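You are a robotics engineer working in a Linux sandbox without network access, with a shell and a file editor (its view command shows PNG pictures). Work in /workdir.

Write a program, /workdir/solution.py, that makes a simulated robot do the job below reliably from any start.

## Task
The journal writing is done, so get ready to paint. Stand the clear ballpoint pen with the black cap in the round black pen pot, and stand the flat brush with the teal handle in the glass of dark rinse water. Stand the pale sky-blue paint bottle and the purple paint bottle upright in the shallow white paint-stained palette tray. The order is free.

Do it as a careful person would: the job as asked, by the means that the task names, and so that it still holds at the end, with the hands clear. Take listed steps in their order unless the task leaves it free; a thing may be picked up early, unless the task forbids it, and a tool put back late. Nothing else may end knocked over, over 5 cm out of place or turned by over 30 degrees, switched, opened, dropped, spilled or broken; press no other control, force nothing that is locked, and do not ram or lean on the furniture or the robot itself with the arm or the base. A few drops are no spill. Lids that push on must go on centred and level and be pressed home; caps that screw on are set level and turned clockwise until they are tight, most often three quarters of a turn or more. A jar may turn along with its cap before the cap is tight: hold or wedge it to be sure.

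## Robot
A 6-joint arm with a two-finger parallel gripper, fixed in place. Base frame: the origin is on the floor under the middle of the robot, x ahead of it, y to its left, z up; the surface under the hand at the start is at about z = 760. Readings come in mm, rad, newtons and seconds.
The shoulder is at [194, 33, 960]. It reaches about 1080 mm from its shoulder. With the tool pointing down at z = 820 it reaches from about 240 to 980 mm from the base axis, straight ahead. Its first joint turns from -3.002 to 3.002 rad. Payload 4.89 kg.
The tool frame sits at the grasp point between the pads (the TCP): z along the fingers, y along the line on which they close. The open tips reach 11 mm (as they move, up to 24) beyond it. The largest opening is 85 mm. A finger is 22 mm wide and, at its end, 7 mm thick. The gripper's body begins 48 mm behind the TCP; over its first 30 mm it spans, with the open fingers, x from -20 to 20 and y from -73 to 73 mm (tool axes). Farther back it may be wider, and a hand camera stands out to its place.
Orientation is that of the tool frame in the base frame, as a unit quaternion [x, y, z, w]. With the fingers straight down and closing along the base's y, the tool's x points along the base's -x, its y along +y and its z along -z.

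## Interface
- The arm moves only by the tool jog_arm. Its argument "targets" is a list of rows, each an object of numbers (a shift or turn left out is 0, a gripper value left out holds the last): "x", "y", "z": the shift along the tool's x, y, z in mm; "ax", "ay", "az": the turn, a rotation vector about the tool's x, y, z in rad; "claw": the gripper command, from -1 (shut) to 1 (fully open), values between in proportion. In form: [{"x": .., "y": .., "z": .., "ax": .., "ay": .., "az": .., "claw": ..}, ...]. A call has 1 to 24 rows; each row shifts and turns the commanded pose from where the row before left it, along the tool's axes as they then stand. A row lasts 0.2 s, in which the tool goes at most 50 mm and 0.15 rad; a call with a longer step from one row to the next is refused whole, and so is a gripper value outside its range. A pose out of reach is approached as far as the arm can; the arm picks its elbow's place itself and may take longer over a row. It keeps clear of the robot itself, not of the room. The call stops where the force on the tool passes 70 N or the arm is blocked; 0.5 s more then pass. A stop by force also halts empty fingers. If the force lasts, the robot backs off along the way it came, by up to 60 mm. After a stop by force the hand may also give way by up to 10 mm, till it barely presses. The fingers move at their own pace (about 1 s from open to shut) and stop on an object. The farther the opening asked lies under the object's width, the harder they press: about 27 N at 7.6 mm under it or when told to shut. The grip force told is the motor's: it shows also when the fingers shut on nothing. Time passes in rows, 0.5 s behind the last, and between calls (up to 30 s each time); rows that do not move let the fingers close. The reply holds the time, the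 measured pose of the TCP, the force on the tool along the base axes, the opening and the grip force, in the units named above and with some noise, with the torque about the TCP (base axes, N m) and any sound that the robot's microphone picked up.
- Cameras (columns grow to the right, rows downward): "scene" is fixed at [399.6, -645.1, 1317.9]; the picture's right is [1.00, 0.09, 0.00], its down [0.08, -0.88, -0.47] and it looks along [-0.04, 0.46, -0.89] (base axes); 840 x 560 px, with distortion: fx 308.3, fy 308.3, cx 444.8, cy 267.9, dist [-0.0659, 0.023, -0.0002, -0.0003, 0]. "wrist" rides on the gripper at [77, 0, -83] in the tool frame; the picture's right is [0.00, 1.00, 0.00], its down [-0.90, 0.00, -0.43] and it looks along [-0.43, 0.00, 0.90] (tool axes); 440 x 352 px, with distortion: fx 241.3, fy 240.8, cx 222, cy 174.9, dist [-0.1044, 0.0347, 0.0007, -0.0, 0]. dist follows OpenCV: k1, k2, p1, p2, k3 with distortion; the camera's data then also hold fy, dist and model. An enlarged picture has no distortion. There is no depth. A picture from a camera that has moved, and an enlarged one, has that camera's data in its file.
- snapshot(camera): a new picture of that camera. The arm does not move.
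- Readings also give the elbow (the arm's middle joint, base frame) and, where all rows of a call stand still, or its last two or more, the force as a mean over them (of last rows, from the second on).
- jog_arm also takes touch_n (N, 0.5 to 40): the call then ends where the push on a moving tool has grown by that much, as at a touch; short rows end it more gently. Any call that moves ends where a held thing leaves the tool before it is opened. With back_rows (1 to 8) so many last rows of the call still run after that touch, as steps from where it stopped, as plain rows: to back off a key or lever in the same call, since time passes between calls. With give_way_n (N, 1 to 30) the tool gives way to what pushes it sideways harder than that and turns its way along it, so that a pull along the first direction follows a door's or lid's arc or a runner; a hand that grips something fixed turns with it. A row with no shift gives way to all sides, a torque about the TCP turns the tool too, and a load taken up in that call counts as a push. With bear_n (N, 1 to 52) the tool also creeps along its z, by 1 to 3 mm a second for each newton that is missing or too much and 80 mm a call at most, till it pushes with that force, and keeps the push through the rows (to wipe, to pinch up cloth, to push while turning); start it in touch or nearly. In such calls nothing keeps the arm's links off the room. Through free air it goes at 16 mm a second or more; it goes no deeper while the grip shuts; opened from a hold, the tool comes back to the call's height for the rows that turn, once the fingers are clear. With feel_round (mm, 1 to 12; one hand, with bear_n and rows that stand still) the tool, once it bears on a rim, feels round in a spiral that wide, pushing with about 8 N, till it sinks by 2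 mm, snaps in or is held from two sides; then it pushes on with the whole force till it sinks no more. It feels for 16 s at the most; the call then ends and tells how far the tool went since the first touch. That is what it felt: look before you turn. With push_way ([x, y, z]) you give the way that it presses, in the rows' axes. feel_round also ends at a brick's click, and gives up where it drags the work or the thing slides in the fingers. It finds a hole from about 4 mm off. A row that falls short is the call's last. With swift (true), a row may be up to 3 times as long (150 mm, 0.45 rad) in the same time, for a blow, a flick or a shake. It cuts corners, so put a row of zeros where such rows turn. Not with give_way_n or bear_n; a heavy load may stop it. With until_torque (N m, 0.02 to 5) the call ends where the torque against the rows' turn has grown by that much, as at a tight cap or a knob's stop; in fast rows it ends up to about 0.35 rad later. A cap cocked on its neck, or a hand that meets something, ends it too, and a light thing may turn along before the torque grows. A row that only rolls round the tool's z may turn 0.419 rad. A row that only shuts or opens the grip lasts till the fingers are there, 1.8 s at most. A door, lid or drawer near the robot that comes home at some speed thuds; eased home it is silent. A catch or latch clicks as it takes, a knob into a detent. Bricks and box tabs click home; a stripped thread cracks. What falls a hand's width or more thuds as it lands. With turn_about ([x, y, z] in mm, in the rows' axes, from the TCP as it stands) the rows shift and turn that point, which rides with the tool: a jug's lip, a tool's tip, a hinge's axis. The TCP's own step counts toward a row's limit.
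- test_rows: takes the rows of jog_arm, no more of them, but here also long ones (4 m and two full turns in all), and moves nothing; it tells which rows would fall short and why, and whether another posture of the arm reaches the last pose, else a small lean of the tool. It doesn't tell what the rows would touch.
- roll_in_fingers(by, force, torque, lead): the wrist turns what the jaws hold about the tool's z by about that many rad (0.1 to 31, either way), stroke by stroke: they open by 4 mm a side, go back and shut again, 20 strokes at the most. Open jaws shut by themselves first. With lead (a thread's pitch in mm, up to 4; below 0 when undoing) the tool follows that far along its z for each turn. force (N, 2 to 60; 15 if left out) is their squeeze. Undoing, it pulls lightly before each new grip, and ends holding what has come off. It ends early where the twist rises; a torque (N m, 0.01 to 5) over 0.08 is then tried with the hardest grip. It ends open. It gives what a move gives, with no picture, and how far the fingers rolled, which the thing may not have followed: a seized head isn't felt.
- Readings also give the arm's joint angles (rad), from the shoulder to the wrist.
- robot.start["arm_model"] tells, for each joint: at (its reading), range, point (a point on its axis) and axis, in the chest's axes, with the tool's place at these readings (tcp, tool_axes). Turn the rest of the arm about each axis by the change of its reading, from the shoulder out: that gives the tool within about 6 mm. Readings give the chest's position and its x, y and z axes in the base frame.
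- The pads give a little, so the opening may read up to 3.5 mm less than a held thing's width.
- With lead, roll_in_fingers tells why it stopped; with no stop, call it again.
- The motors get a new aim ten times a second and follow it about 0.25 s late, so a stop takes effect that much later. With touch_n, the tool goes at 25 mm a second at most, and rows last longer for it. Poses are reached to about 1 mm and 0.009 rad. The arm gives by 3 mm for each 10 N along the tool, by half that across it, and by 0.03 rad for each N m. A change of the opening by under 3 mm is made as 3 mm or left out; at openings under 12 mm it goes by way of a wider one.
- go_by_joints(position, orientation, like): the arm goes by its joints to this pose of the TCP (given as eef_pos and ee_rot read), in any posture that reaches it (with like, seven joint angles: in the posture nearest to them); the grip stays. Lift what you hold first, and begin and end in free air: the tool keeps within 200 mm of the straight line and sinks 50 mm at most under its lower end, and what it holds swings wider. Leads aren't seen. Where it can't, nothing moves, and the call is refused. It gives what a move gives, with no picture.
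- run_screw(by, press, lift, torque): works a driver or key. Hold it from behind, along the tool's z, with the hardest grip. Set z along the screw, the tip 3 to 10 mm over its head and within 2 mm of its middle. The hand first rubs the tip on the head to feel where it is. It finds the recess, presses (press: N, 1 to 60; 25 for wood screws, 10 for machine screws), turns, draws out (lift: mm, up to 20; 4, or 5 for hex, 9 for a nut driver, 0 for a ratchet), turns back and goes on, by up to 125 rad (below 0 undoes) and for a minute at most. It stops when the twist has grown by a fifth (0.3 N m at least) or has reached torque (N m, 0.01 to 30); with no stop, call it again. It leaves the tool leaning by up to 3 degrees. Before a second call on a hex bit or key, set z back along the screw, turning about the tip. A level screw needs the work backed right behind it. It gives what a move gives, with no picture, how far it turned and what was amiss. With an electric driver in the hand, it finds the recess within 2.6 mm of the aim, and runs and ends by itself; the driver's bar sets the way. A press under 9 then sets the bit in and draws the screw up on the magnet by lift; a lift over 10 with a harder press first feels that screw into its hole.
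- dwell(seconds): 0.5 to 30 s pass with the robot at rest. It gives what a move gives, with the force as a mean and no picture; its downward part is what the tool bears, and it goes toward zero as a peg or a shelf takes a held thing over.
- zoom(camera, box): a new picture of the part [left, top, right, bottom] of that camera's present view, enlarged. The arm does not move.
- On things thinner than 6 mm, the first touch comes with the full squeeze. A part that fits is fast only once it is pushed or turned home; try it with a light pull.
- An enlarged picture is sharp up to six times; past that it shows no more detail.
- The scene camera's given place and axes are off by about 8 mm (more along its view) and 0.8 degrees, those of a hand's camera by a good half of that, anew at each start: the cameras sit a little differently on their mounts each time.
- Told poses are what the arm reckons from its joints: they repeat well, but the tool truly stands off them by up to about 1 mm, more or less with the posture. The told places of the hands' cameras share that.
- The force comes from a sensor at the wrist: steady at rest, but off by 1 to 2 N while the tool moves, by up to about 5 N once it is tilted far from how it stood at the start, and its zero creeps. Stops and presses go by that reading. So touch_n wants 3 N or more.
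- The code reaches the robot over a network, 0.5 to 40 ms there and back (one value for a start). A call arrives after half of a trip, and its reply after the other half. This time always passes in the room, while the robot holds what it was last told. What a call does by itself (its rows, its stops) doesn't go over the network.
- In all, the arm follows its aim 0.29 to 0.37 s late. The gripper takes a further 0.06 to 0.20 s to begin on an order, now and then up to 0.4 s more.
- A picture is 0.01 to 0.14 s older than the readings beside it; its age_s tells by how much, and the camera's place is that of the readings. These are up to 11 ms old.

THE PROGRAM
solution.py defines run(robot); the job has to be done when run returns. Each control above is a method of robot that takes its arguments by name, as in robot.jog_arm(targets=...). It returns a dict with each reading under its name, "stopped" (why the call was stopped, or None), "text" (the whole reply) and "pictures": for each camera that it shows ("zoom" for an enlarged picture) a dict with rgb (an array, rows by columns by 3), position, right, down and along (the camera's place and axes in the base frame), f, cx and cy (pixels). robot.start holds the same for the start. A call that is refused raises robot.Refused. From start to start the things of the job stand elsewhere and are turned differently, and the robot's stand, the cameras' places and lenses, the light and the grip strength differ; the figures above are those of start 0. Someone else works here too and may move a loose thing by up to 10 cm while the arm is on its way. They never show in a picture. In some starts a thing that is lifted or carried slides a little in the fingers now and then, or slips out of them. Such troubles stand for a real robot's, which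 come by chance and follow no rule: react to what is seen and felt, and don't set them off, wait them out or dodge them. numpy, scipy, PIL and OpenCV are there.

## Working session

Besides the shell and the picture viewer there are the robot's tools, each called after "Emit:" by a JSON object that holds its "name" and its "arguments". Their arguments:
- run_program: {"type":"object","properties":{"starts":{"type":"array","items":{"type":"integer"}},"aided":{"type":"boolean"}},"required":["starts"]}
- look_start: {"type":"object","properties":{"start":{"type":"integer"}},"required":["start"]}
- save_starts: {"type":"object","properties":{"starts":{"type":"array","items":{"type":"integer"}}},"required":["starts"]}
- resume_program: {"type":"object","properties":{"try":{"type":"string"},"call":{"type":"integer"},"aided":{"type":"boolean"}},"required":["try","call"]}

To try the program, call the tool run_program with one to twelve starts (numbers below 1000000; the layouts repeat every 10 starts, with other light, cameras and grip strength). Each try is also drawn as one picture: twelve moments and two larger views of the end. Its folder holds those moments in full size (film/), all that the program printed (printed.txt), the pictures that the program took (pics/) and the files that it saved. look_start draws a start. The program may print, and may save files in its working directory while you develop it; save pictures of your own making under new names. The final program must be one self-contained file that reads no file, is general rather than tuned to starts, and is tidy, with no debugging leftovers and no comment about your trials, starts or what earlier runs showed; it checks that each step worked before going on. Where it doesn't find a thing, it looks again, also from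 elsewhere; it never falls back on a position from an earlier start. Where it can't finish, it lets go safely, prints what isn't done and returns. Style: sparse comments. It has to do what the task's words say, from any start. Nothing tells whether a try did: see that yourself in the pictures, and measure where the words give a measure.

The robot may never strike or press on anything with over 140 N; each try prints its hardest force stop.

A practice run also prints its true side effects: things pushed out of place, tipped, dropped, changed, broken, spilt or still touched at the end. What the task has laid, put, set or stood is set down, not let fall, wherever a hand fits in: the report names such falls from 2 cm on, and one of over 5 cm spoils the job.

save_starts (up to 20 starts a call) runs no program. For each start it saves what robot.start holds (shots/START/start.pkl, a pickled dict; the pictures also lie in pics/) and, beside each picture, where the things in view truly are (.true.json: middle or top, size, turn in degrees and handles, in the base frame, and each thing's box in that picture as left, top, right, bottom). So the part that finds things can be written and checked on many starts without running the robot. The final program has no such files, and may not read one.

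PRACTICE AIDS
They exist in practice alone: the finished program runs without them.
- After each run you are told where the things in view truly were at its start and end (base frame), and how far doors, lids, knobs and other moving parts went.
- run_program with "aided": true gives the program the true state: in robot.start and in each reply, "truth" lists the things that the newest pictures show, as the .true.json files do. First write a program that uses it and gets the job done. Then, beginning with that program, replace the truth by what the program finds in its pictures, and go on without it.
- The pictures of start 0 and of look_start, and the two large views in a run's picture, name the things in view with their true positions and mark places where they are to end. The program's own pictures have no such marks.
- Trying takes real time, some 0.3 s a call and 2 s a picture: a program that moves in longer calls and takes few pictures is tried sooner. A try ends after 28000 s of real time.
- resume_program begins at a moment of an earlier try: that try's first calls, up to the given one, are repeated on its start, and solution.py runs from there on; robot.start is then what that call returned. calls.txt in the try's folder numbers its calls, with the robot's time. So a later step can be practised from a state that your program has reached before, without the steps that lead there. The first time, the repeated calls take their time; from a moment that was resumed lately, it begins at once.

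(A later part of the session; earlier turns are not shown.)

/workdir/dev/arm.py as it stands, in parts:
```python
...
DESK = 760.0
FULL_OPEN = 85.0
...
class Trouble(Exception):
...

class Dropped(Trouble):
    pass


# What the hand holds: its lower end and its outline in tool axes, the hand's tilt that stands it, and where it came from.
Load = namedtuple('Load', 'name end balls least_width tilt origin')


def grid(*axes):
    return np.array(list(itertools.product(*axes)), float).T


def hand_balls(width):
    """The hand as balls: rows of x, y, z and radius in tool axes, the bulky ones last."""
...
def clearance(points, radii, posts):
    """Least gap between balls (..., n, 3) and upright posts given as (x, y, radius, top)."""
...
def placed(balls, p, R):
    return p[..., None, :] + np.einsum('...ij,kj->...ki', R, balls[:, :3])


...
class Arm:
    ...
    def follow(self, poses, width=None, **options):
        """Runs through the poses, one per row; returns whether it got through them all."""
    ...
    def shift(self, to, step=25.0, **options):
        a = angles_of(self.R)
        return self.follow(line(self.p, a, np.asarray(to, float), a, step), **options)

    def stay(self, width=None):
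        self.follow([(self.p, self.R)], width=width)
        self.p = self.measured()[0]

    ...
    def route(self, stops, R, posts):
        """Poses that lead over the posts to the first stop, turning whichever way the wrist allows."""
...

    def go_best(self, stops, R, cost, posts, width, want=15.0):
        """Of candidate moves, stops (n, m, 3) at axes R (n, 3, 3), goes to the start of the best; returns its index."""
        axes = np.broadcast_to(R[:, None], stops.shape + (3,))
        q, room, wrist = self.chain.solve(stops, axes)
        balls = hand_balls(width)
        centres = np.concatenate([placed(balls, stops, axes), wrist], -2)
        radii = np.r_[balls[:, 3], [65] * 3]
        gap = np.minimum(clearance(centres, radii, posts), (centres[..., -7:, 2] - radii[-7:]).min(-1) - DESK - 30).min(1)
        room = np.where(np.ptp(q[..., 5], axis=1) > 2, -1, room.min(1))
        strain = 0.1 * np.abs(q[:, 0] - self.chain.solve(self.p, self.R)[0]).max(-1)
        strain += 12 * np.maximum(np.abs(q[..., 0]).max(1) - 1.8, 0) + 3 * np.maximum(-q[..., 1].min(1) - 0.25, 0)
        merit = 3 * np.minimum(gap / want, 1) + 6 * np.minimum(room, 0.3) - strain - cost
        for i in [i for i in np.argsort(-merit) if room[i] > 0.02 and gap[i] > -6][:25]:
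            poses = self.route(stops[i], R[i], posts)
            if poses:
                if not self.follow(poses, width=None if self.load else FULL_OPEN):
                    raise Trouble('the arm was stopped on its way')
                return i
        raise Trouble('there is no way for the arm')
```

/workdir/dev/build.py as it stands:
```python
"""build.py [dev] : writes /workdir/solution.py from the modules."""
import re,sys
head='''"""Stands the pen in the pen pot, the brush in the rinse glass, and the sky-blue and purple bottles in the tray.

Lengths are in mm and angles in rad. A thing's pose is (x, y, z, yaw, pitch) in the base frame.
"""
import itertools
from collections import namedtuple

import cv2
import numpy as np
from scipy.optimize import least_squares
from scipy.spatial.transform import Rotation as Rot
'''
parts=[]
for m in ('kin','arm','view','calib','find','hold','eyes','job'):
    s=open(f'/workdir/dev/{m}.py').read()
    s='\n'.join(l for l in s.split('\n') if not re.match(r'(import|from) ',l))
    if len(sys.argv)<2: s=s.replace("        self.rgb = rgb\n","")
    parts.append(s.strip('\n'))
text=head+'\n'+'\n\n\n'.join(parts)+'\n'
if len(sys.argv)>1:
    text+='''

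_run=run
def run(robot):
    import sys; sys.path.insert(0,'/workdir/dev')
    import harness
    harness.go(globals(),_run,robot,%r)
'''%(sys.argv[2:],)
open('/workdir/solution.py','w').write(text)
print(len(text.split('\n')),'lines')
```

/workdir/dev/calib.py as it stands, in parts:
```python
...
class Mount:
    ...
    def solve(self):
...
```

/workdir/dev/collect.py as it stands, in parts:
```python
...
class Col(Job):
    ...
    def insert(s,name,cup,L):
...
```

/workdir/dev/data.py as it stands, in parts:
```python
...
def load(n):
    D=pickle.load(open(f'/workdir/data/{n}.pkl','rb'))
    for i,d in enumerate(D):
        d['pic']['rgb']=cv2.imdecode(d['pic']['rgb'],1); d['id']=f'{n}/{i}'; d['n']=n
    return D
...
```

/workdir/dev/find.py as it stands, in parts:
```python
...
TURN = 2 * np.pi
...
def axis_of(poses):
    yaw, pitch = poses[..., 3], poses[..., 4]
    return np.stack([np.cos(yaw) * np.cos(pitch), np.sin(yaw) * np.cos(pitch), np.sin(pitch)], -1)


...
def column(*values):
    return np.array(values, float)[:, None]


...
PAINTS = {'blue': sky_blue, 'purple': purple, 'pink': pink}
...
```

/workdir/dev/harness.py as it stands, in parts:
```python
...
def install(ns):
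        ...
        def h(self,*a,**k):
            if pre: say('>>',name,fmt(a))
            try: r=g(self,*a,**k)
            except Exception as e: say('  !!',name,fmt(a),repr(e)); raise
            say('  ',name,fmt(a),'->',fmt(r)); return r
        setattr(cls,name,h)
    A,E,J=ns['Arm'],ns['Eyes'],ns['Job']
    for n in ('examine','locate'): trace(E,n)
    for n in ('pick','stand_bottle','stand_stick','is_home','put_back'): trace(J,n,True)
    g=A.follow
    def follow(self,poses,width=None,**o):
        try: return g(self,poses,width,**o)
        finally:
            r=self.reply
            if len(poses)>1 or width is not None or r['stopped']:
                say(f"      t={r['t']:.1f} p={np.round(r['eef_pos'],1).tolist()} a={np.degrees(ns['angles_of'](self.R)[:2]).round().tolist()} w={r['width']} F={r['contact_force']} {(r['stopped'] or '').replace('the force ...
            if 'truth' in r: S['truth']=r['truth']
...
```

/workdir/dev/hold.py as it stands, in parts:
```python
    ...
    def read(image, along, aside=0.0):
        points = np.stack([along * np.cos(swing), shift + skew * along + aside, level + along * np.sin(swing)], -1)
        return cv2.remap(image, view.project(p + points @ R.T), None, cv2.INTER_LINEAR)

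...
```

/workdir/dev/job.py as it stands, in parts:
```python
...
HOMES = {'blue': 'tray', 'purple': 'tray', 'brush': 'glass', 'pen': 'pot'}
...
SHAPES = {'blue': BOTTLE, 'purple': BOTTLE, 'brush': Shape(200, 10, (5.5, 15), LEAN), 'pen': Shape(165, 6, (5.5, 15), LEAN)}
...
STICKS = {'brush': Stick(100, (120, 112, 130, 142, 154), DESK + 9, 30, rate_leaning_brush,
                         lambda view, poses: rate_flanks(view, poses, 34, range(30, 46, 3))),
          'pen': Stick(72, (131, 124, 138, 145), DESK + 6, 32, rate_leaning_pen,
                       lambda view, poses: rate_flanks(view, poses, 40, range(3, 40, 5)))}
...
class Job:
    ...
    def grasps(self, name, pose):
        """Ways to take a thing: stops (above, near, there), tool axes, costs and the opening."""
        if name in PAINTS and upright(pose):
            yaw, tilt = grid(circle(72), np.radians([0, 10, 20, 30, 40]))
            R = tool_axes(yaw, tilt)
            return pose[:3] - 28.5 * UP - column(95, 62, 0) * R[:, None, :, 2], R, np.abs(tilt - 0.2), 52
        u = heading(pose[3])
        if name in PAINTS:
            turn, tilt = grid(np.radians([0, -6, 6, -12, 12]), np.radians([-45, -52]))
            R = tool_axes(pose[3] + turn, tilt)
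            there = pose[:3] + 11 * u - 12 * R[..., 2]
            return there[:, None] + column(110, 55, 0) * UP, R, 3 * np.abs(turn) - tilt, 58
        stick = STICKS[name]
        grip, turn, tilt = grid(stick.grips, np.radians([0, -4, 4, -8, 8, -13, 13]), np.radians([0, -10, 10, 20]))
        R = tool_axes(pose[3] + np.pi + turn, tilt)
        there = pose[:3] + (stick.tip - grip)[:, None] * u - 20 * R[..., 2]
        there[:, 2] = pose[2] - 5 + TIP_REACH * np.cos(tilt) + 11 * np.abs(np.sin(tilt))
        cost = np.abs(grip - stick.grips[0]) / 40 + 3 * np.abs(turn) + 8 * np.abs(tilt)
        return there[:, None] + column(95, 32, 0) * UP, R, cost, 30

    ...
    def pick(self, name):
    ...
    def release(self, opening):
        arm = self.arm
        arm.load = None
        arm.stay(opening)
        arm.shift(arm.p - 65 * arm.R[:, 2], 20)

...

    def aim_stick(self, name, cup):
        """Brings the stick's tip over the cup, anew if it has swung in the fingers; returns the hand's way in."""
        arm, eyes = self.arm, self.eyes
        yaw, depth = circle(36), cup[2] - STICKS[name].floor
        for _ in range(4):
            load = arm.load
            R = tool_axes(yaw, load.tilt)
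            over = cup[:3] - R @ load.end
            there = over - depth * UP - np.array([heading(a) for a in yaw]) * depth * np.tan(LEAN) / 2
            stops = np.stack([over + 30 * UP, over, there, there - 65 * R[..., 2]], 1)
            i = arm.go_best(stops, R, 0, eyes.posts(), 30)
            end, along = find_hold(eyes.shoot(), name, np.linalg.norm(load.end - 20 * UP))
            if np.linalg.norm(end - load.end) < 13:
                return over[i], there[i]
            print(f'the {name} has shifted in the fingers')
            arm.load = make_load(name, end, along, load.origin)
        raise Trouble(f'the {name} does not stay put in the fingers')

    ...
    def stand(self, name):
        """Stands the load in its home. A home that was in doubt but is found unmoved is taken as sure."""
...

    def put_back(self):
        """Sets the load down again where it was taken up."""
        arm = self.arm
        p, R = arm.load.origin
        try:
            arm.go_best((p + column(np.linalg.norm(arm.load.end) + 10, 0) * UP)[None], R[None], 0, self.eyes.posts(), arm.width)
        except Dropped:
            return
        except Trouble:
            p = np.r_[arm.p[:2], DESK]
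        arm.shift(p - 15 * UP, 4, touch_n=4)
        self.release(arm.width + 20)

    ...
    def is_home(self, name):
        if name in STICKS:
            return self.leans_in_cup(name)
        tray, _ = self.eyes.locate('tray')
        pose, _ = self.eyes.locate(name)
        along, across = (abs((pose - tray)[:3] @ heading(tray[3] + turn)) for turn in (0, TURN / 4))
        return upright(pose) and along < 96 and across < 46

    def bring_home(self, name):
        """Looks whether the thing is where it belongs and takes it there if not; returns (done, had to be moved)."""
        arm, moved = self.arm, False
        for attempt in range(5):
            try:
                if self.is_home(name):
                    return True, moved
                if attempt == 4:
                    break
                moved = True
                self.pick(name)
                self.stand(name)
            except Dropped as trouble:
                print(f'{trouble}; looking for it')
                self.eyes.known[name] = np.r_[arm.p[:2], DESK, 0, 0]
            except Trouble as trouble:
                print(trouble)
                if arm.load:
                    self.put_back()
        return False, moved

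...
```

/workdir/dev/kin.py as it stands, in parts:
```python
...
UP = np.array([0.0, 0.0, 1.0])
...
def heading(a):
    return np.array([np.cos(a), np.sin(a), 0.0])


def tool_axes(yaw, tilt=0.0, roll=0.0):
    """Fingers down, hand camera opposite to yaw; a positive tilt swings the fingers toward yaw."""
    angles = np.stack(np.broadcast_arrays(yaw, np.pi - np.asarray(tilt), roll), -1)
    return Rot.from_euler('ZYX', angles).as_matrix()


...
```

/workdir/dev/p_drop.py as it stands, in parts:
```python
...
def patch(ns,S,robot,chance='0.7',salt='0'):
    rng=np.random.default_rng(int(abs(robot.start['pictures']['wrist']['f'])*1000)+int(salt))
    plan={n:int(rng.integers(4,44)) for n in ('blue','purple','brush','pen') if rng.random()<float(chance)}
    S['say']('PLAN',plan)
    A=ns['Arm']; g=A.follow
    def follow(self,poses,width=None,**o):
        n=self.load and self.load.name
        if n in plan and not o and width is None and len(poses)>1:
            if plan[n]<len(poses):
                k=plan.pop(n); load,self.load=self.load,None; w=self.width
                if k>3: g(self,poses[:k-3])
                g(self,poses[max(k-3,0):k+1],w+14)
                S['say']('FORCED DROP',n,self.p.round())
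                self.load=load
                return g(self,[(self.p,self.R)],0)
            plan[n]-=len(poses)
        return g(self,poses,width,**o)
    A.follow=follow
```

View /tmp/m.png

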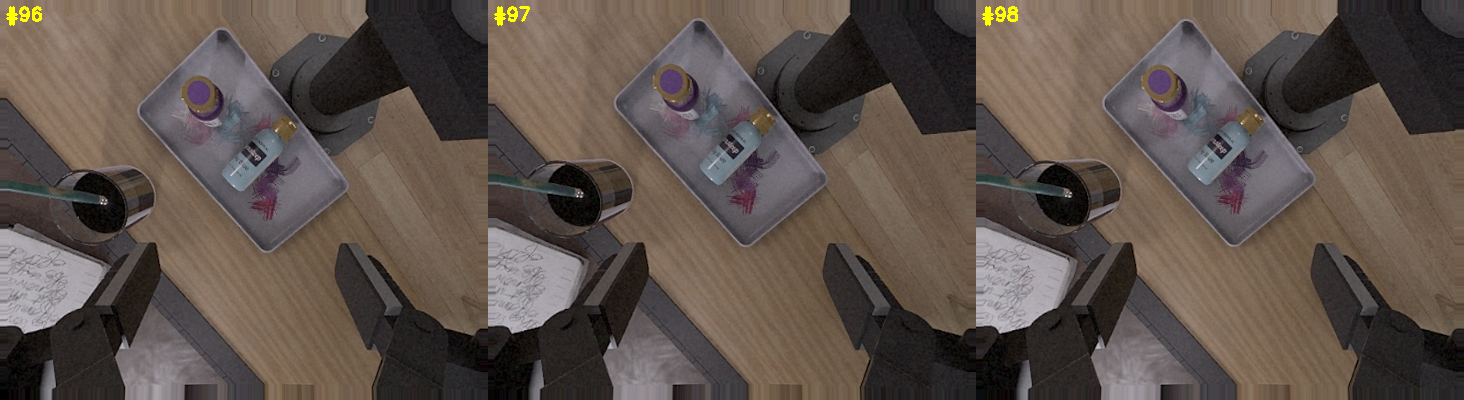

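```bash
cd /workdir; python - <<'E'
import json,glob,cv2,numpy as np
ims=[]
for s in range(10):
    fs=sorted(glob.glob(f'/workdir/shots/{s}/**/*scene*.true.json',recursive=True))
    d=json.load(open(fs[0]))
    print(s,[(t['name'].split()[-1],[int(v) for v in t.get('centre',t.get('top'))[:2]],int(t.get('yaw',0))) for t in d['things'] if t['name']!='pen cap'])
    im=cv2.imread(fs[0].replace('.true.json','.png'))[60:520,100:840]
    ims.append(cv2.resize(im,None,fx=0.66,fy=0.66,interpolation=cv2.INTER_AREA))
ims+= [0*ims[0]]*2
cv2.imwrite('/tmp/m.png',np.vstack([np.hstack(ims[i:i+3]) for i in range(0,12,3)]))
E
```

```text
0 [('pen', [363, -661], -175), ('pot', [161, -467], -179), ('brush', [14, -586], 49), ('glass', [424, -341], 29), ('bottle', [867, -438], 37), ('tray', [606, -57], -112), ('bottle', [869, -473], -73)]
1 [('pen', [327, -697], -175), ('pot', [45, -702], -79), ('brush', [148, -469], -25), ('glass', [385, -358], -10), ('bottle', [832, -474], 37), ('tray', [574, -59], 139), ('bottle', [833, -508], -73), ('pages', [550, -578], 0)]
2 [('pen', [724, -261], -130), ('pot', [455, -536], 73), ('brush', [494, -277], -174), ('glass', [417, -156], 93), ('bottle', [923, 253], 82), ('tray', [449, 186], -106), ('bottle', [949, 230], -28)]
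3 [('pen', [674, -311], -130), ('pot', [538, -468], 95), ('brush', [337, -472], 104), ('glass', [511, -118], 75), ('bottle', [873, 203], 82), ('tray', [382, 81], 80), ('bottle', [898, 180], -28), ('pages', [748, -70], 0), ('jaw', [821, 24], 0), ('clip', [823, 26], -136), ('tray', [382, 81], 80), ('lid', [873, 203], 0), ('cap', [873, 203], 82), ('lid', [916, 149], 0), ('lid', [899, 180], 0), ('cap', [898, 180], -28)]
4 [('pen', [363, -661], -175), ('pot', [87, -699], 104), ('brush', [81, -558], 49), ('glass', [270, -349], 21), ('bottle', [867, -438], 37), ('tray', [625, -34], -84), ('bottle', [869, -473], -73)]
5 [('pen', [674, -211], -130), ('pot', [368, -457], 174), ('brush', [391, -219], -127), ('glass', [490, 86], -87), ('bottle', [873, 303], 82), ('tray', [434, 318], -82), ('bottle', [898, 280], -28), ('tray', [434, 318], -82), ('offcut', [600, 365], 0)]
6 [('pen', [674, -261], -130), ('pot', [439, -506], 111), ('brush', [559, -395], 92), ('glass', [540, -70], 61), ('bottle', [873, 253], 82), ('tray', [382, -22], -86), ('bottle', [898, 230], -28), ('tray', [382, -22], -86), ('towel', [750, -379], 0)]
7 [('pen', [624, -261], -130), ('pot', [384, -568], -1), ('brush', [298, -370], -75), ('glass', [348, -79], 60), ('bottle', [823, 253], 82), ('tray', [386, 229], -82), ('bottle', [849, 230], -28), ('pages', [697, -21], 0), ('page', [762, -139], 0), ('journal', [765, -139], -61)]
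8 [('pen', [674, -311], -130), ('pot', [367, -571], 104), ('brush', [386, -468], 168), ('glass', [487, -127], 18), ('bottle', [873, 203], 82), ('tray', [439, 81], -58), ('bottle', [899, 180], -28), ('offcut', [600, 265], 0), ('lid', [873, 203], 0), ('picture', [655, 309], 0), ('sheet', [642, 312], 0), ('picture', [697, 292], 0), ('cap', [873, 203], 82), ('tray', [439, 81], -58), ('lid', [899, 180], 0), ('cap', [899, 180], -28)]
9 [('pen', [624, -261], -130), ('pot', [418, -598], -79), ('brush', [474, -198], 78), ('glass', [456, -27], 55), ('bottle', [823, 253], 82), ('tray', [361, 246], -22), ('bottle', [848, 230], -28), ('pages', [698, -20], 0), ('jaw', [771, 74], 0), ('clip', [773, 76], -136)]
```

View /tmp/m.png

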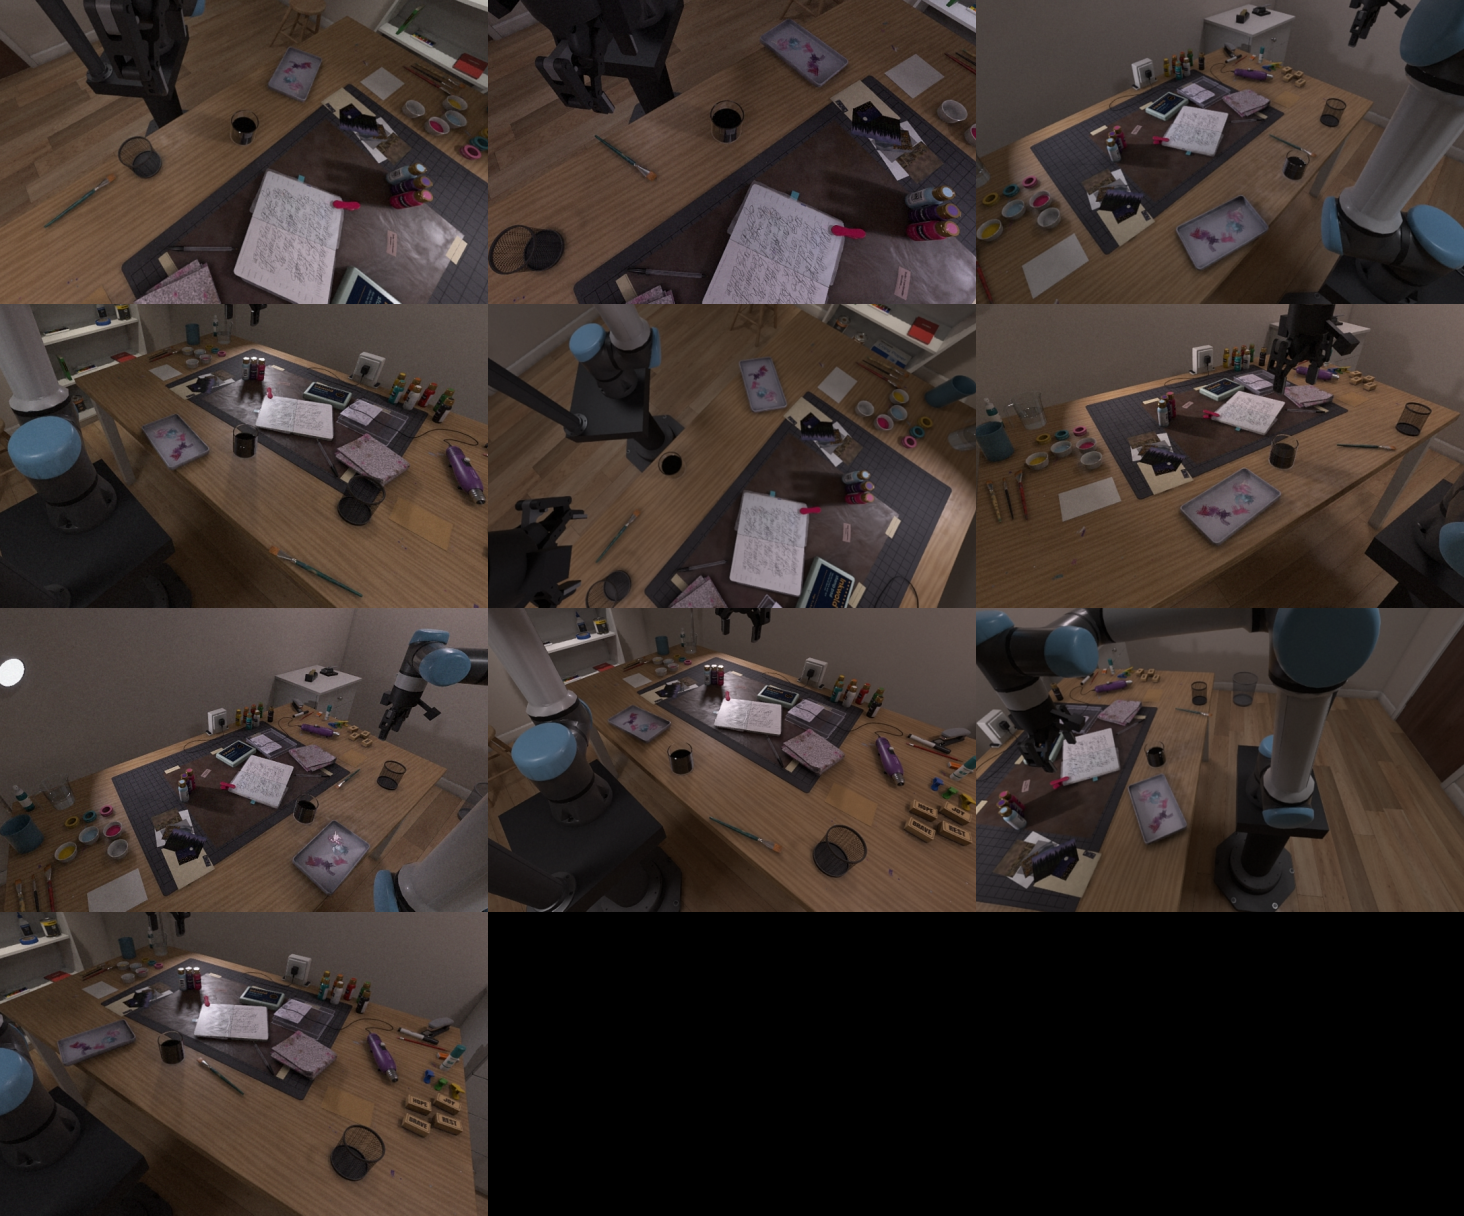

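```bash
cd /workdir/dev; cp job.py job_v2.py; cp arm.py arm_v2.py; python - <<'E'
import re
s=open('arm.py').read()
old=s[s.index("    def go_best("):]
new='''    def merits(self, stops, R, posts, width, want):
        """Rates candidate moves, stops (n, m, 3) at axes R (n, 3, 3); those that can't be made get -inf."""
        axes = np.broadcast_to(R[:, None], stops.shape + (3,))
        q, room, wrist = self.chain.solve(stops, axes)
        balls = hand_balls(width)
        centres = np.concatenate([placed(balls, stops, axes), wrist], -2)
        radii = np.r_[balls[:, 3], [65] * 3]
        gap = np.minimum(clearance(centres, radii, posts), (centres[..., -7:, 2] - radii[-7:]).min(-1) - DESK - 30).min(1)
        room = np.where(np.ptp(q[..., 5], axis=1) > 2, -1, room.min(1))
        strain = 0.1 * np.abs(q[:, 0] - self.chain.solve(self.p, self.R)[0]).max(-1)
        strain += 12 * np.maximum(np.abs(q[..., 0]).max(1) - 1.8, 0) + 3 * np.maximum(-q[..., 1].min(1) - 0.25, 0)
        merit = 3 * np.minimum(gap / want, 1) + 6 * np.minimum(room, 0.3) - strain
        return np.where((room > 0.02) & (gap > -6), merit, -np.inf)

    def go_best(self, stops, R, cost, posts, width, want=15.0):
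        """Goes to the start of the best of the candidate moves; returns its index."""
        merit = self.merits(stops, R, posts, width, want) - cost
        for i in np.argsort(-merit)[:min(np.isfinite(merit).sum(), 25)]:
            poses = self.route(stops[i], R[i], posts)
            if poses:
                if not self.follow(poses, width=None if self.load else FULL_OPEN):
                    raise Trouble('the arm was stopped on its way')
                return i
        raise NoWay('there is no way for the arm')
'''
s=s.replace(old,new).replace('''class Dropped(Trouble):
    pass
''','''class Dropped(Trouble):
    pass


class NoWay(Trouble):
    pass
''')
open('arm.py','w').write(s)
E
cat > mc.py <<'E'
import sys; sys.path.insert(0,'/workdir/dev')
from job import *
import json,glob,pickle
class Fake:
    Refused=KeyError
    def __init__(s,k): s.start=pickle.load(open(f'/workdir/shots/{k}/start.pkl','rb'))
    def test_rows(s,targets): return {}
def layout(k):
    d=json.load(open(sorted(glob.glob(f'/workdir/shots/{k}/**/*scene*.true.json',recursive=True))[0]))['things']
    g=lambda n:[t for t in d if t['name']==n]
    P=lambda t,z,p:np.r_[t.get('centre',t.get('top'))[:2],z,np.radians(t['yaw']),p]
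    b=g('paint bottle'); K=dict(tray=P(g('palette tray')[0],777,0),glass=P(g('rinse glass')[0],840,TURN/4),pot=P(g('pen pot')[0],857,TURN/4),
      blue=P(b[0],851.5,TURN/4),purple=P(b[1],851.5,TURN/4),brush=P(g('flat brush')[0],766,0),pen=P(g('ballpoint pen')[0],768,0))
    K['pink']=2*K['purple']-K['blue']; return K
def sample(job,K,name,rng):
    home=K[HOMES[name]]
    while True:
        s=rng.random()**0.7; c=K[name][:2]*(1-s)+home[:2]*s+rng.normal(size=2)*45
        pose=np.r_[c,780 if name in PAINTS else 766,rng.random()*TURN,0]
        L,r=SHAPES[name][:2]; pts=pose[:3]+np.linspace(-L/2+r,L/2-r,9)[:,None]*heading(pose[3])
        posts=job.eyes.posts(without=name)
        if name in STICKS: posts=[p for p in posts if p[3]>790 or True]
        if clearance(pts,17 if name in PAINTS else 4,[(x,y,rr,t+30) for x,y,rr,t in posts])>0: return pose
if __name__=='__main__':
    rng=np.random.default_rng(0)
    for name in HOMES:
        res=[]
        for k in range(10):
            job=Job(Fake(k)); K=layout(k); job.eyes.known=dict(K)
            t=K['tray']
            if name!='blue': job.eyes.known['blue']=np.r_[t[:2]+38*heading(t[3])[:2],852,0,TURN/4]
            if name in STICKS: job.eyes.known['purple']=np.r_[t[:2]-38*heading(t[3])[:2],852,0,TURN/4]
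            for _ in range(40):
                pose=sample(job,K,name,rng); row=[]
                for f in [job.grasps]+([job.rough_grasps] if hasattr(job,'rough_grasps') else []):
                    stops,R,cost,op=f(name,pose)
                    row.append(np.isfinite(job.arm.merits(stops,R,job.eyes.posts(without=name),op,7)).any())
                res.append([row[0],any(row)])
        print(name,np.mean(res,0))
E
export OMP_NUM_THREADS=1 OPENBLAS_NUM_THREADS=1; time python mc.py
```

```text
blue [0.875 0.875]
purple [0.835 0.835]
brush [0.9875 0.9875]
pen [0.9925 0.9925]
real	0m13.792s
user	0m13.586s
sys	0m0.112s
```

```bash
cd /workdir/dev; python - <<'E'
s=open('arm.py').read()
s=s.replace('''

class NoWay(Trouble):
    pass
''','').replace('raise NoWay','raise Trouble')
open('arm.py','w').write(s)
s=open('job.py').read()
s=s.replace('''            turn, tilt = grid(np.radians([0, -6, 6, -12, 12]), np.radians([-45, -52]))
            R = tool_axes(pose[3] + turn, tilt)
            there = pose[:3] + 11 * u - 12 * R[..., 2]
            return there[:, None] + column(110, 55, 0) * UP, R, 3 * np.abs(turn) - tilt, 58
''','''            # Only a slanting grip lets the hand stand the bottle up; one from above serves to lay it better.
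            slanting = grid([11], [0], np.radians([0, -6, 6, -12, 12]), np.radians([-45, -52]))
            above = grid((0, -18, 15), (0, np.pi), np.radians([0, -12, 12]), np.radians([0, -18, 18]))
            grip, side, turn, tilt = np.c_[slanting, above]
            R = tool_axes(pose[3] + side + turn, tilt)
            there = pose[:3] + grip[:, None] * u - 12 * R[..., 2]
            there[:, 2] = pose[2] + 8.5
            cost = np.abs(grip) / 30 + 3 * np.abs(turn) + np.abs(tilt) + 4 * (tilt > -0.7)
            return there[:, None] + column(110, 55, 0) * UP, R, cost, 58
''')
s=s.replace('''    def aim_stick(self''','''    def lay_in_tray(self, name):
        """Lays a bottle held from above in the tray, turned so that a slanting grip can take it."""
        arm, eyes = self.arm, self.eyes
        tray, taken, posts, (p, R) = eyes.known['tray'], eyes.known[name], eyes.posts(), arm.load.origin
        along, yaw = grid(range(-50, 51, 25), tray[3] + np.arange(12) * TURN / 12)
        places = np.c_[tray[:3] + along[:, None] * heading(tray[3]) + 3 * UP, yaw, 0 * yaw]
        cost = np.maximum(8 - clearance(places[:, None, :3] + column(-32, 0, 38) * axis_of(places)[:, None], 17.5, posts), 0)
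        for i, place in enumerate(places):
            stops, axes, price, opening = self.grasps(name, place)
            cost[i] -= (arm.merits(stops, axes, posts, opening, 15) - price).max()
        turns = Rot.from_rotvec((yaw - taken[3])[:, None] * UP).as_matrix()
        there = places[:, :3] + turns @ np.r_[(p - taken[:3])[:2], 8.5]
        i = arm.go_best(there[:, None] + column(110, 0) * UP, turns @ R, cost, posts, 55)
        arm.shift(there[i] - 15 * UP, 4, touch_n=4)
        eyes.known[name] = places[i]
        self.release(55)

    def aim_stick(self''')
s=s.replace('''    def put_back(self):''','''    def set_anew(self, name):
        """Lifts a stick that has fallen into its cup, and sets it down there."""
        arm, pose = self.arm, self.eyes.leaning.pop(name)
        top = pose[:3] + (STICKS[name].tip + 22 - SHAPES[name].length) * axis_of(pose) + 12 * UP
        stops = np.stack([top + column(75, 0) * UP] * 2)
        arm.go_best(stops, tool_axes(pose[3] + np.array([0, np.pi])), 0, self.eyes.posts(), 50)
        self.eyes.leaning[name] = pose
        arm.stay(50)
        if arm.shift(top, 5, touch_n=4):
            arm.stay(0)
            arm.shift(top + 30 * UP, 10)
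            arm.shift(top - 8 * UP, 1.5, touch_n=3)
        self.release(50)

    def put_back(self):''')
s=s.replace('''        arm, moved = self.arm, False
        for attempt in range(5):
            try:
                if self.is_home(name):
                    return True, moved
                if attempt == 4:
                    break
                moved = True
                self.pick(name)
                self.stand(name)
            except Dropped as trouble:
                print(f'{trouble}; looking for it')
''','''        arm, moved, fallen = self.arm, False, False
        for attempts_left in range(5, -1, -1):
            try:
                home = self.is_home(name)
                if home and not fallen or not attempts_left:
                    return home, moved
                moved, fallen = True, False
                if home and name in STICKS:
                    self.set_anew(name)
                    continue
                self.pick(name)
                if name in PAINTS and arm.load.tilt > 1:
                    self.lay_in_tray(name)
                else:
                    self.stand(name)
            except Dropped as trouble:
                print(f'{trouble}; looking for it')
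                fallen = True
''')
open('job.py','w').write(s)
s=open('harness.py').read()
s=s.replace("'is_home','put_back')","'is_home','put_back','lay_in_tray','set_anew')")
open('harness.py','w').write(s)
E
sed -n 1,30p arm.py | head -22; export OMP_NUM_THREADS=1 OPENBLAS_NUM_THREADS=1; time python mc.py
```

```text
from kin import *
import itertools
from collections import namedtuple

DESK = 760.0
FULL_OPEN = 85.0
TIP_REACH = 24.0


class Trouble(Exception):
    pass


class Dropped(Trouble):
    pass


# What the hand holds: its lower end and its outline in tool axes, the hand's tilt that stands it, and where it came from.
Load = namedtuple('Load', 'name end balls least_width tilt origin')


def grid(*axes):
blue [0.9975 0.9975]
purple [0.995 0.995]
brush [0.9875 0.9875]
pen [0.9925 0.9925]
real	0m17.800s
user	0m17.687s
sys	0m0.084s
```

```bash
cd /workdir/dev; cat > p_drop2.py <<'E'
"""Practice only: lets each load fall right over its home."""
import numpy as np
def patch(ns,S,robot,*a):
    rng=np.random.default_rng(int(abs(robot.start['pictures']['wrist']['f'])*1000))
    plan={'blue':float(rng.uniform(30,110)),'purple':float(rng.uniform(30,110)),'brush':float(rng.uniform(-5,45)),'pen':float(rng.uniform(-5,45))}
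    S['say']('PLAN',plan)
    A=ns['Arm']; g=A.shift
    def shift(self,to,step=25.0,**o):
        n=self.load and self.load.name
        if n in plan and o.get('touch_n') and step==5:
            h=plan.pop(n); load,self.load=self.load,None
            if n in ('blue','purple'): g(self,to+(h-28)*ns['UP'])
            else: g(self,to+(h-15)*ns['UP'],5)
            self.stay(self.width+30); S['say']('FORCED DROP',n,round(h))
            g(self,self.p-50*self.R[:,2])
            raise ns['Dropped'](f'the {n} was let go')
        return g(self,to,step,**o)
    A.shift=shift
E
python build.py dev p_drop2
```

```text
1229 lines
```

Emit:
{"name": "run_program", "arguments": {"starts": [236,233,230,239], "aided": true}}

```text
start 236: the program ran to its end; ended at 446 s after 347 calls; force stops 0; side effects: none; picture: runs/022_start236/film.png
truly, at the start (base frame, mm): ballpoint pen middle [674.0, -261.0, 768.0], turned -130.0 degrees; pen pot middle [439.0, -506.0, 809.0], turned 111.0 degrees; flat brush middle [559.0, -395.0, 765.0], turned 92.0 degrees; rinse glass middle [540.0, -70.0, 800.0], turned 61.0 degrees; paint bottle middle [873.0, 253.0, 807.0], turned 82.0 degrees; palette tray top [382.0, -22.0, 764.0], turned -86.0 degrees; paint bottle middle [899.0, 230.0, 807.0], turned -28.0 degrees; pebble picture offcut middle [600.0, 315.0, 764.0], its own corners [[582.0, 327.0, 764.0], [579.0, 311.0, 764.0], [618.0, 303.0, 763.0], [621.0, 319.0, 764.0]], 100% lying open; blue paint flip lid middle [873.0, 253.0, 859.0], turned to -0.0 degrees (shut 0.0, open 150.0); paint bottle cap middle [873.0, 253.0, 848.0], turned 82.0 degrees; night picture middle [655.0, 359.0, 764.0], its own corners [[635.0, 393.0, 764.0], [625.0, 334.0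, 764.0], [674.0, 325.0, 764.0], [685.0, 384.0, 764.0]], 100% lying open; cream paper sheet middle [642.0, 362.0, 763.0], its own corners [[571.0, 427.0, 763.0], [564.0, 307.0, 763.0], [713.0, 298.0, 763.0], [721.0, 418.0, 763.0]], 100% lying open; tree picture middle [697.0, 342.0, 765.0], its own corners [[722.0, 411.0, 764.0], [623.0, 335.0, 764.0], [672.0, 272.0, 763.0], [771.0, 348.0, 766.0]], 100% lying open; purple paint flip lid middle [899.0, 230.0, 859.0], turned to -0.0 degrees (shut 0.0, open 150.0); paint bottle cap middle [899.0, 230.0, 848.0], turned -28.0 degrees
truly, at the end (base frame, mm): ballpoint pen middle [429.0, -502.0, 824.0], turned 95.0 degrees; pen pot middle [439.0, -506.0, 809.0], turned 111.0 degrees; flat brush middle [570.0, -85.0, 846.0], turned 146.0 degrees; rinse glass middle [540.0, -71.0, 800.0], turned 59.0 degrees; paint bottle middle [383.0, -66.0, 808.0], turned 21.0 degrees; paint bottle middle [380.0, 14.0, 808.0], turned -102.0 degrees; pen cap middle [392.0, -509.0, 882.0], turned 95.0 degrees; kraft art board middle [632.0, -555.0, 761.0], turned 3.0 degrees; wooden stamp middle [655.0, -720.0, 773.0], turned -93.0 degrees; paint towel middle [750.0, -379.0, 774.0], its own corners [[695.0, -281.0, 766.0], [690.0, -290.0, 772.0], [677.0, -292.0, 776.0], [702.0, -282.0, 783.0]], 27% lying open; wooden stamp middle [730.0, -720.0, 773.0], turned -86.0 degrees; wooden stamp middle [705.0, -790.0, 773.0], turned -84.0 degrees
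truly, parts that move: blue paint flip lid turns from 0 (shut) to 150 (open) degrees: -0 at the start, -0 to -0 on the way, -0 at the end; purple paint flip lid turns from 0 (shut) to 150 (open) degrees: -0 at the start, -0 to 0.1 on the way, 0 at the end; journal front pages turns from 0 (shut) to 183 (open) degrees: 180.8 at the start, 180.8 to 180.8 on the way, 180.8 at the end; pink paint flip lid turns from 0 (shut) to 150 (open) degrees: -0 at the start, -0 to -0 on the way, -0 at the end; pink clip jaw turns from 0 (shut) to 34 (open) degrees: 11.9 at the start, 11.9 to 11.9 on the way, 11.9 at the end; written journal page turns from 0 (shut) to 181 (open) degrees: -0 at the start, -0 to -0 on the way, -0 at the end; stamp case lid turns from 0 (shut) to 175 (open) degrees: -0 at the start, -0 to -0 on the way, -0 at the end; heat tool switch slides from 0 (shut) to 12 (open) mm: 0 at the start, 0 to 0 on the way, 0 at the end
the blue was let go; looking for it
the purple was let go; looking for it
the brush was let go; looking for it
the pen was let go; looking for it
Done: the pen, the brush and both bottles are in their places.

start 233: the program ran to its end; ended at 431 s after 342 calls; force stops 0; side effects: blue paint was dropped, not set down; paint bottle was let fall 5 cm into its place; picture: runs/022_start233/film.png
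truly, at the start (base frame, mm): ballpoint pen middle [674.0, -311.0, 768.0], turned -130.0 degrees; pen pot middle [538.0, -468.0, 811.0], turned 95.0 degrees; flat brush middle [337.0, -472.0, 765.0], turned 104.0 degrees; rinse glass middle [511.0, -118.0, 800.0], turned 74.0 degrees; paint bottle middle [873.0, 203.0, 807.0], turned 82.0 degrees; palette tray top [382.0, 81.0, 764.0], turned 79.0 degrees; paint bottle middle [899.0, 180.0, 807.0], turned -28.0 degrees; pebble picture offcut middle [600.0, 265.0, 764.0], its own corners [[582.0, 277.0, 764.0], [579.0, 261.0, 764.0], [618.0, 253.0, 763.0], [621.0, 269.0, 764.0]], 100% lying open; night picture middle [655.0, 309.0, 764.0], its own corners [[635.0, 343.0, 764.0], [625.0, 284.0, 764.0], [674.0, 275.0, 764.0], [685.0, 334.0, 764.0]], 100% lying open; cream paper sheet middle [642.0, 312.0, 763.0], its own corners [[571.0, 377.0, 763.0], [564.0, 257.0, 763.0], [713.0, 248.0, 763.0], [721.0, 368.0, 763.0]], 100% lying open; blue paint flip lid middle [873.0, 203.0, 859.0], turned to -0.0 degrees (shut 0.0, open 150.0); tree picture middle [697.0, 292.0, 765.0], its own corners [[722.0, 361.0, 764.0], [623.0, 285.0, 764.0], [672.0, 222.0, 763.0], [771.0, 298.0, 766.0]], 100% lying open; paint bottle cap middle [873.0, 203.0, 848.0], turned 82.0 degrees; lake picture middle [748.0, 296.0, 765.0], its own corners [[755.0, 353.0, 764.0], [692.0, 282.0, 764.0], [740.0, 239.0, 764.0], [804.0, 309.0, 764.0]], 100% lying open; purple paint flip lid middle [899.0, 180.0, 859.0], turned to -0.0 degrees (shut 0.0, open 150.0); grey paper scrap middle [753.0, 295.0, 764.0], its own corners [[721.0, 346.0, 764.0], [715.0, 247.0, 764.0], [785.0, 243.0, 764.0], [791.0, 342.0, 764.0]], 100% lying open
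truly, at the end (base frame, mm): ballpoint pen middle [530.0, -464.0, 824.0], turned -45.0 degrees; pen pot middle [538.0, -468.0, 811.0], turned 95.0 degrees; flat brush middle [519.0, -86.0, 845.0], turned -114.0 degrees; rinse glass middle [511.0, -118.0, 800.0], turned 74.0 degrees; paint bottle middle [389.0, 118.0, 808.0], turned 55.0 degrees; palette tray top [382.0, 81.0, 764.0], turned 79.0 degrees; paint bottle middle [377.0, 44.0, 808.0], turned -68.0 degrees; pen cap middle [490.0, -476.0, 878.0], turned -45.0 degrees; kraft art board middle [632.0, -605.0, 761.0], turned 3.0 degrees; paint towel middle [750.0, -429.0, 774.0], its own corners [[695.0, -331.0, 766.0], [690.0, -340.0, 772.0], [677.0, -342.0, 776.0], [702.0, -332.0, 783.0]], 27% lying open; wooden stamp middle [655.0, -770.0, 773.0], turned -93.0 degrees; wooden stamp middle [730.0, -770.0, 773.0], turned -86.0 degrees; heat tool switch middle [898.0, -638.0, 812.0], slid to 0.0 (shut 0.0, open 12.0); heat tool middle [874.0, -650.0, 784.0], turned -152.0 degrees
truly, parts that move: blue paint flip lid turns from 0 (shut) to 150 (open) degrees: -0 at the start, -0 to 0.7 on the way, -0 at the end; purple paint flip lid turns from 0 (shut) to 150 (open) degrees: -0 at the start, -0 to 0.2 on the way, 0 at the end; journal front pages turns from 0 (shut) to 183 (open) degrees: 180.8 at the start, 180.8 to 180.8 on the way, 180.8 at the end; pink clip jaw turns from 0 (shut) to 34 (open) degrees: 11.9 at the start, 11.9 to 11.9 on the way, 11.9 at the end; pink paint flip lid turns from 0 (shut) to 150 (open) degrees: -0 at the start, -0 to -0 on the way, -0 at the end; written journal page turns from 0 (shut) to 181 (open) degrees: -0 at the start, -0 to -0 on the way, -0 at the end; blank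 journal page turns from 0 (shut) to 181 (open) degrees: -0 at the start, -0 to -0 on the way, -0 at the end; stamp case lid turns from 0 (shut) to 175 (open) degrees: -0 at the start, -0 to -0 on the way, -0 at the end
the blue was let go; looking for it
the purple was let go; looking for it
the brush was let go; looking for it
the pen was let go; looking for it
Done: the pen, the brush and both bottles are in their places.

start 230: the program ran to its end; ended at 427 s after 323 calls; force stops 0; side effects: none; picture: runs/022_start230/film.png
truly, at the start (base frame, mm): ballpoint pen middle [363.0, -661.0, 768.0], turned -175.0 degrees; pen pot middle [161.0, -467.0, 809.0], turned -180.0 degrees; flat brush middle [13.0, -586.0, 765.0], turned 49.0 degrees; rinse glass middle [424.0, -341.0, 800.0], turned 29.0 degrees; paint bottle middle [867.0, -438.0, 807.0], turned 37.0 degrees; palette tray top [606.0, -57.0, 764.0], turned -112.0 degrees; paint bottle middle [869.0, -473.0, 807.0], turned -73.0 degrees; palette tray middle [606.0, -57.0, 769.0], turned -112.0 degrees; pebble picture offcut middle [718.0, -202.0, 764.0], its own corners [[713.0, -181.0, 764.0], [700.0, -190.0, 764.0], [723.0, -223.0, 763.0], [736.0, -214.0, 764.0]], 100% lying open
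truly, at the end (base frame, mm): ballpoint pen middle [151.0, -471.0, 824.0], turned 165.0 degrees; pen pot middle [160.0, -467.0, 809.0], turned -180.0 degrees; flat brush middle [451.0, -323.0, 845.0], turned -149.0 degrees; rinse glass middle [424.0, -341.0, 800.0], turned 29.0 degrees; paint bottle middle [620.0, -22.0, 808.0], turned 38.0 degrees; paint bottle middle [592.0, -92.0, 808.0], turned -71.0 degrees; pen cap middle [121.0, -494.0, 882.0], turned 165.0 degrees; paint towel middle [333.0, -798.0, 774.0], its own corners [[364.0, -690.0, 766.0], [353.0, -693.0, 772.0], [343.0, -685.0, 776.0], [368.0, -696.0, 783.0]], 27% lying open; kraft art board middle [125.0, -839.0, 761.0], turned -42.0 degrees
truly, parts that move: journal front pages turns from 0 (shut) to 183 (open) degrees: 180.8 at the start, 180.8 to 180.8 on the way, 180.8 at the end; blue paint flip lid turns from 0 (shut) to 150 (open) degrees: -0 at the start, -0 to 0.2 on the way, -0 at the end; pink clip jaw turns from 0 (shut) to 34 (open) degrees: 11.9 at the start, 11.9 to 11.9 on the way, 11.9 at the end; pink paint flip lid turns from 0 (shut) to 150 (open) degrees: -0 at the start, -0 to -0 on the way, -0 at the end; purple paint flip lid turns from 0 (shut) to 150 (open) degrees: -0 at the start, -0 to 0.1 on the way, 0 at the end; written journal page turns from 0 (shut) to 181 (open) degrees: -0 at the start, -0 to -0 on the way, -0 at the end; stamp case lid turns from 0 (shut) to 175 (open) degrees: -0 at the start, -0 to -0 on the way, -0 at the end; blank journal page turns from 0 (shut) to 181 (open) degrees: -0 at the start, -0 to -0 on the way, -0 at the end
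the blue was let go; looking for it
the purple was let go; looking for it
the brush was let go; looking for it
the pen was let go; looking for it
Done: the pen, the brush and both bottles are in their places.

start 239: the program ran to its end; ended at 665 s after 521 calls; force stops 0; side effects: blue paint was dropped, not set down; paint bottle was let fall 5 cm into its place; picture: runs/022_start239/film.png
truly, at the start (base frame, mm): ballpoint pen middle [624.0, -261.0, 768.0], turned -130.0 degrees; pen pot middle [418.0, -598.0, 809.0], turned -79.0 degrees; flat brush middle [474.0, -198.0, 765.0], turned 78.0 degrees; rinse glass middle [456.0, -27.0, 800.0], turned 55.0 degrees; paint bottle middle [823.0, 253.0, 807.0], turned 82.0 degrees; palette tray top [361.0, 246.0, 764.0], turned -22.0 degrees; paint bottle middle [849.0, 230.0, 807.0], turned -28.0 degrees; pen cap middle [581.0, -315.0, 769.0], turned -130.0 degrees; paint towel middle [700.0, -379.0, 774.0], its own corners [[645.0, -281.0, 766.0], [640.0, -290.0, 772.0], [627.0, -292.0, 776.0], [652.0, -282.0, 783.0]], 27% lying open
truly, at the end (base frame, mm): ballpoint pen middle [412.0, -598.0, 822.0], turned 1.0 degrees; pen pot middle [418.0, -598.0, 809.0], turned -79.0 degrees; flat brush middle [470.0, 1.0, 845.0], turned -117.0 degrees; rinse glass middle [455.0, -27.0, 800.0], turned 54.0 degrees; paint bottle middle [397.0, 240.0, 808.0], turned 119.0 degrees; palette tray top [362.0, 247.0, 764.0], turned -22.0 degrees; paint bottle middle [327.0, 260.0, 808.0], turned -15.0 degrees; pen cap middle [372.0, -605.0, 878.0], turned 1.0 degrees; kraft art board middle [582.0, -555.0, 761.0], turned 3.0 degrees; wooden stamp middle [605.0, -720.0, 773.0], turned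 -93.0 degrees; wooden stamp middle [680.0, -720.0, 773.0], turned -86.0 degrees; wooden stamp middle [655.0, -790.0, 773.0], turned -84.0 degrees; paint towel middle [700.0, -379.0, 774.0], its own corners [[645.0, -281.0, 766.0], [640.0, -290.0, 772.0], [627.0, -292.0, 776.0], [652.0, -282.0, 783.0]], 27% lying open; wooden stamp middle [730.0, -790.0, 773.0], turned -98.0 degrees
truly, parts that move: journal front pages turns from 0 (shut) to 183 (open) degrees: 180.8 at the start, 180.8 to 180.8 on the way, 180.8 at the end; written journal page turns from 0 (shut) to 181 (open) degrees: -0 at the start, -0 to -0 on the way, -0 at the end; pink clip jaw turns from 0 (shut) to 34 (open) degrees: 11.9 at the start, 11.9 to 11.9 on the way, 11.9 at the end; blue paint flip lid turns from 0 (shut) to 150 (open) degrees: -0 at the start, -0 to 0.3 on the way, -0 at the end; purple paint flip lid turns from 0 (shut) to 150 (open) degrees: -0 at the start, -0 to 0.4 on the way, -0 at the end; pink paint flip lid turns from 0 (shut) to 150 (open) degrees: -0 at the start, -0 to -0 on the way, -0 at the end; stamp case lid turns from 0 (shut) to 175 (open) degrees: -0 at the start, -0 to -0 on the way, -0 at the end; heat tool switch slides from 0 (shut) to 12 (open) mm: 0 at the start, 0 to 0 on the way, 0 at the end
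the blue was let go; looking for it
the blue slipped out of the fingers; looking for it
the blue slipped out of the fingers; looking for it
there is no way for the arm
there is no way for the arm
the purple was let go; looking for it
the brush was let go; looking for it
the pen has shifted in the fingers
the pen was let go; looking for it
Done: the pen, the brush and both bottles are in their places.
```

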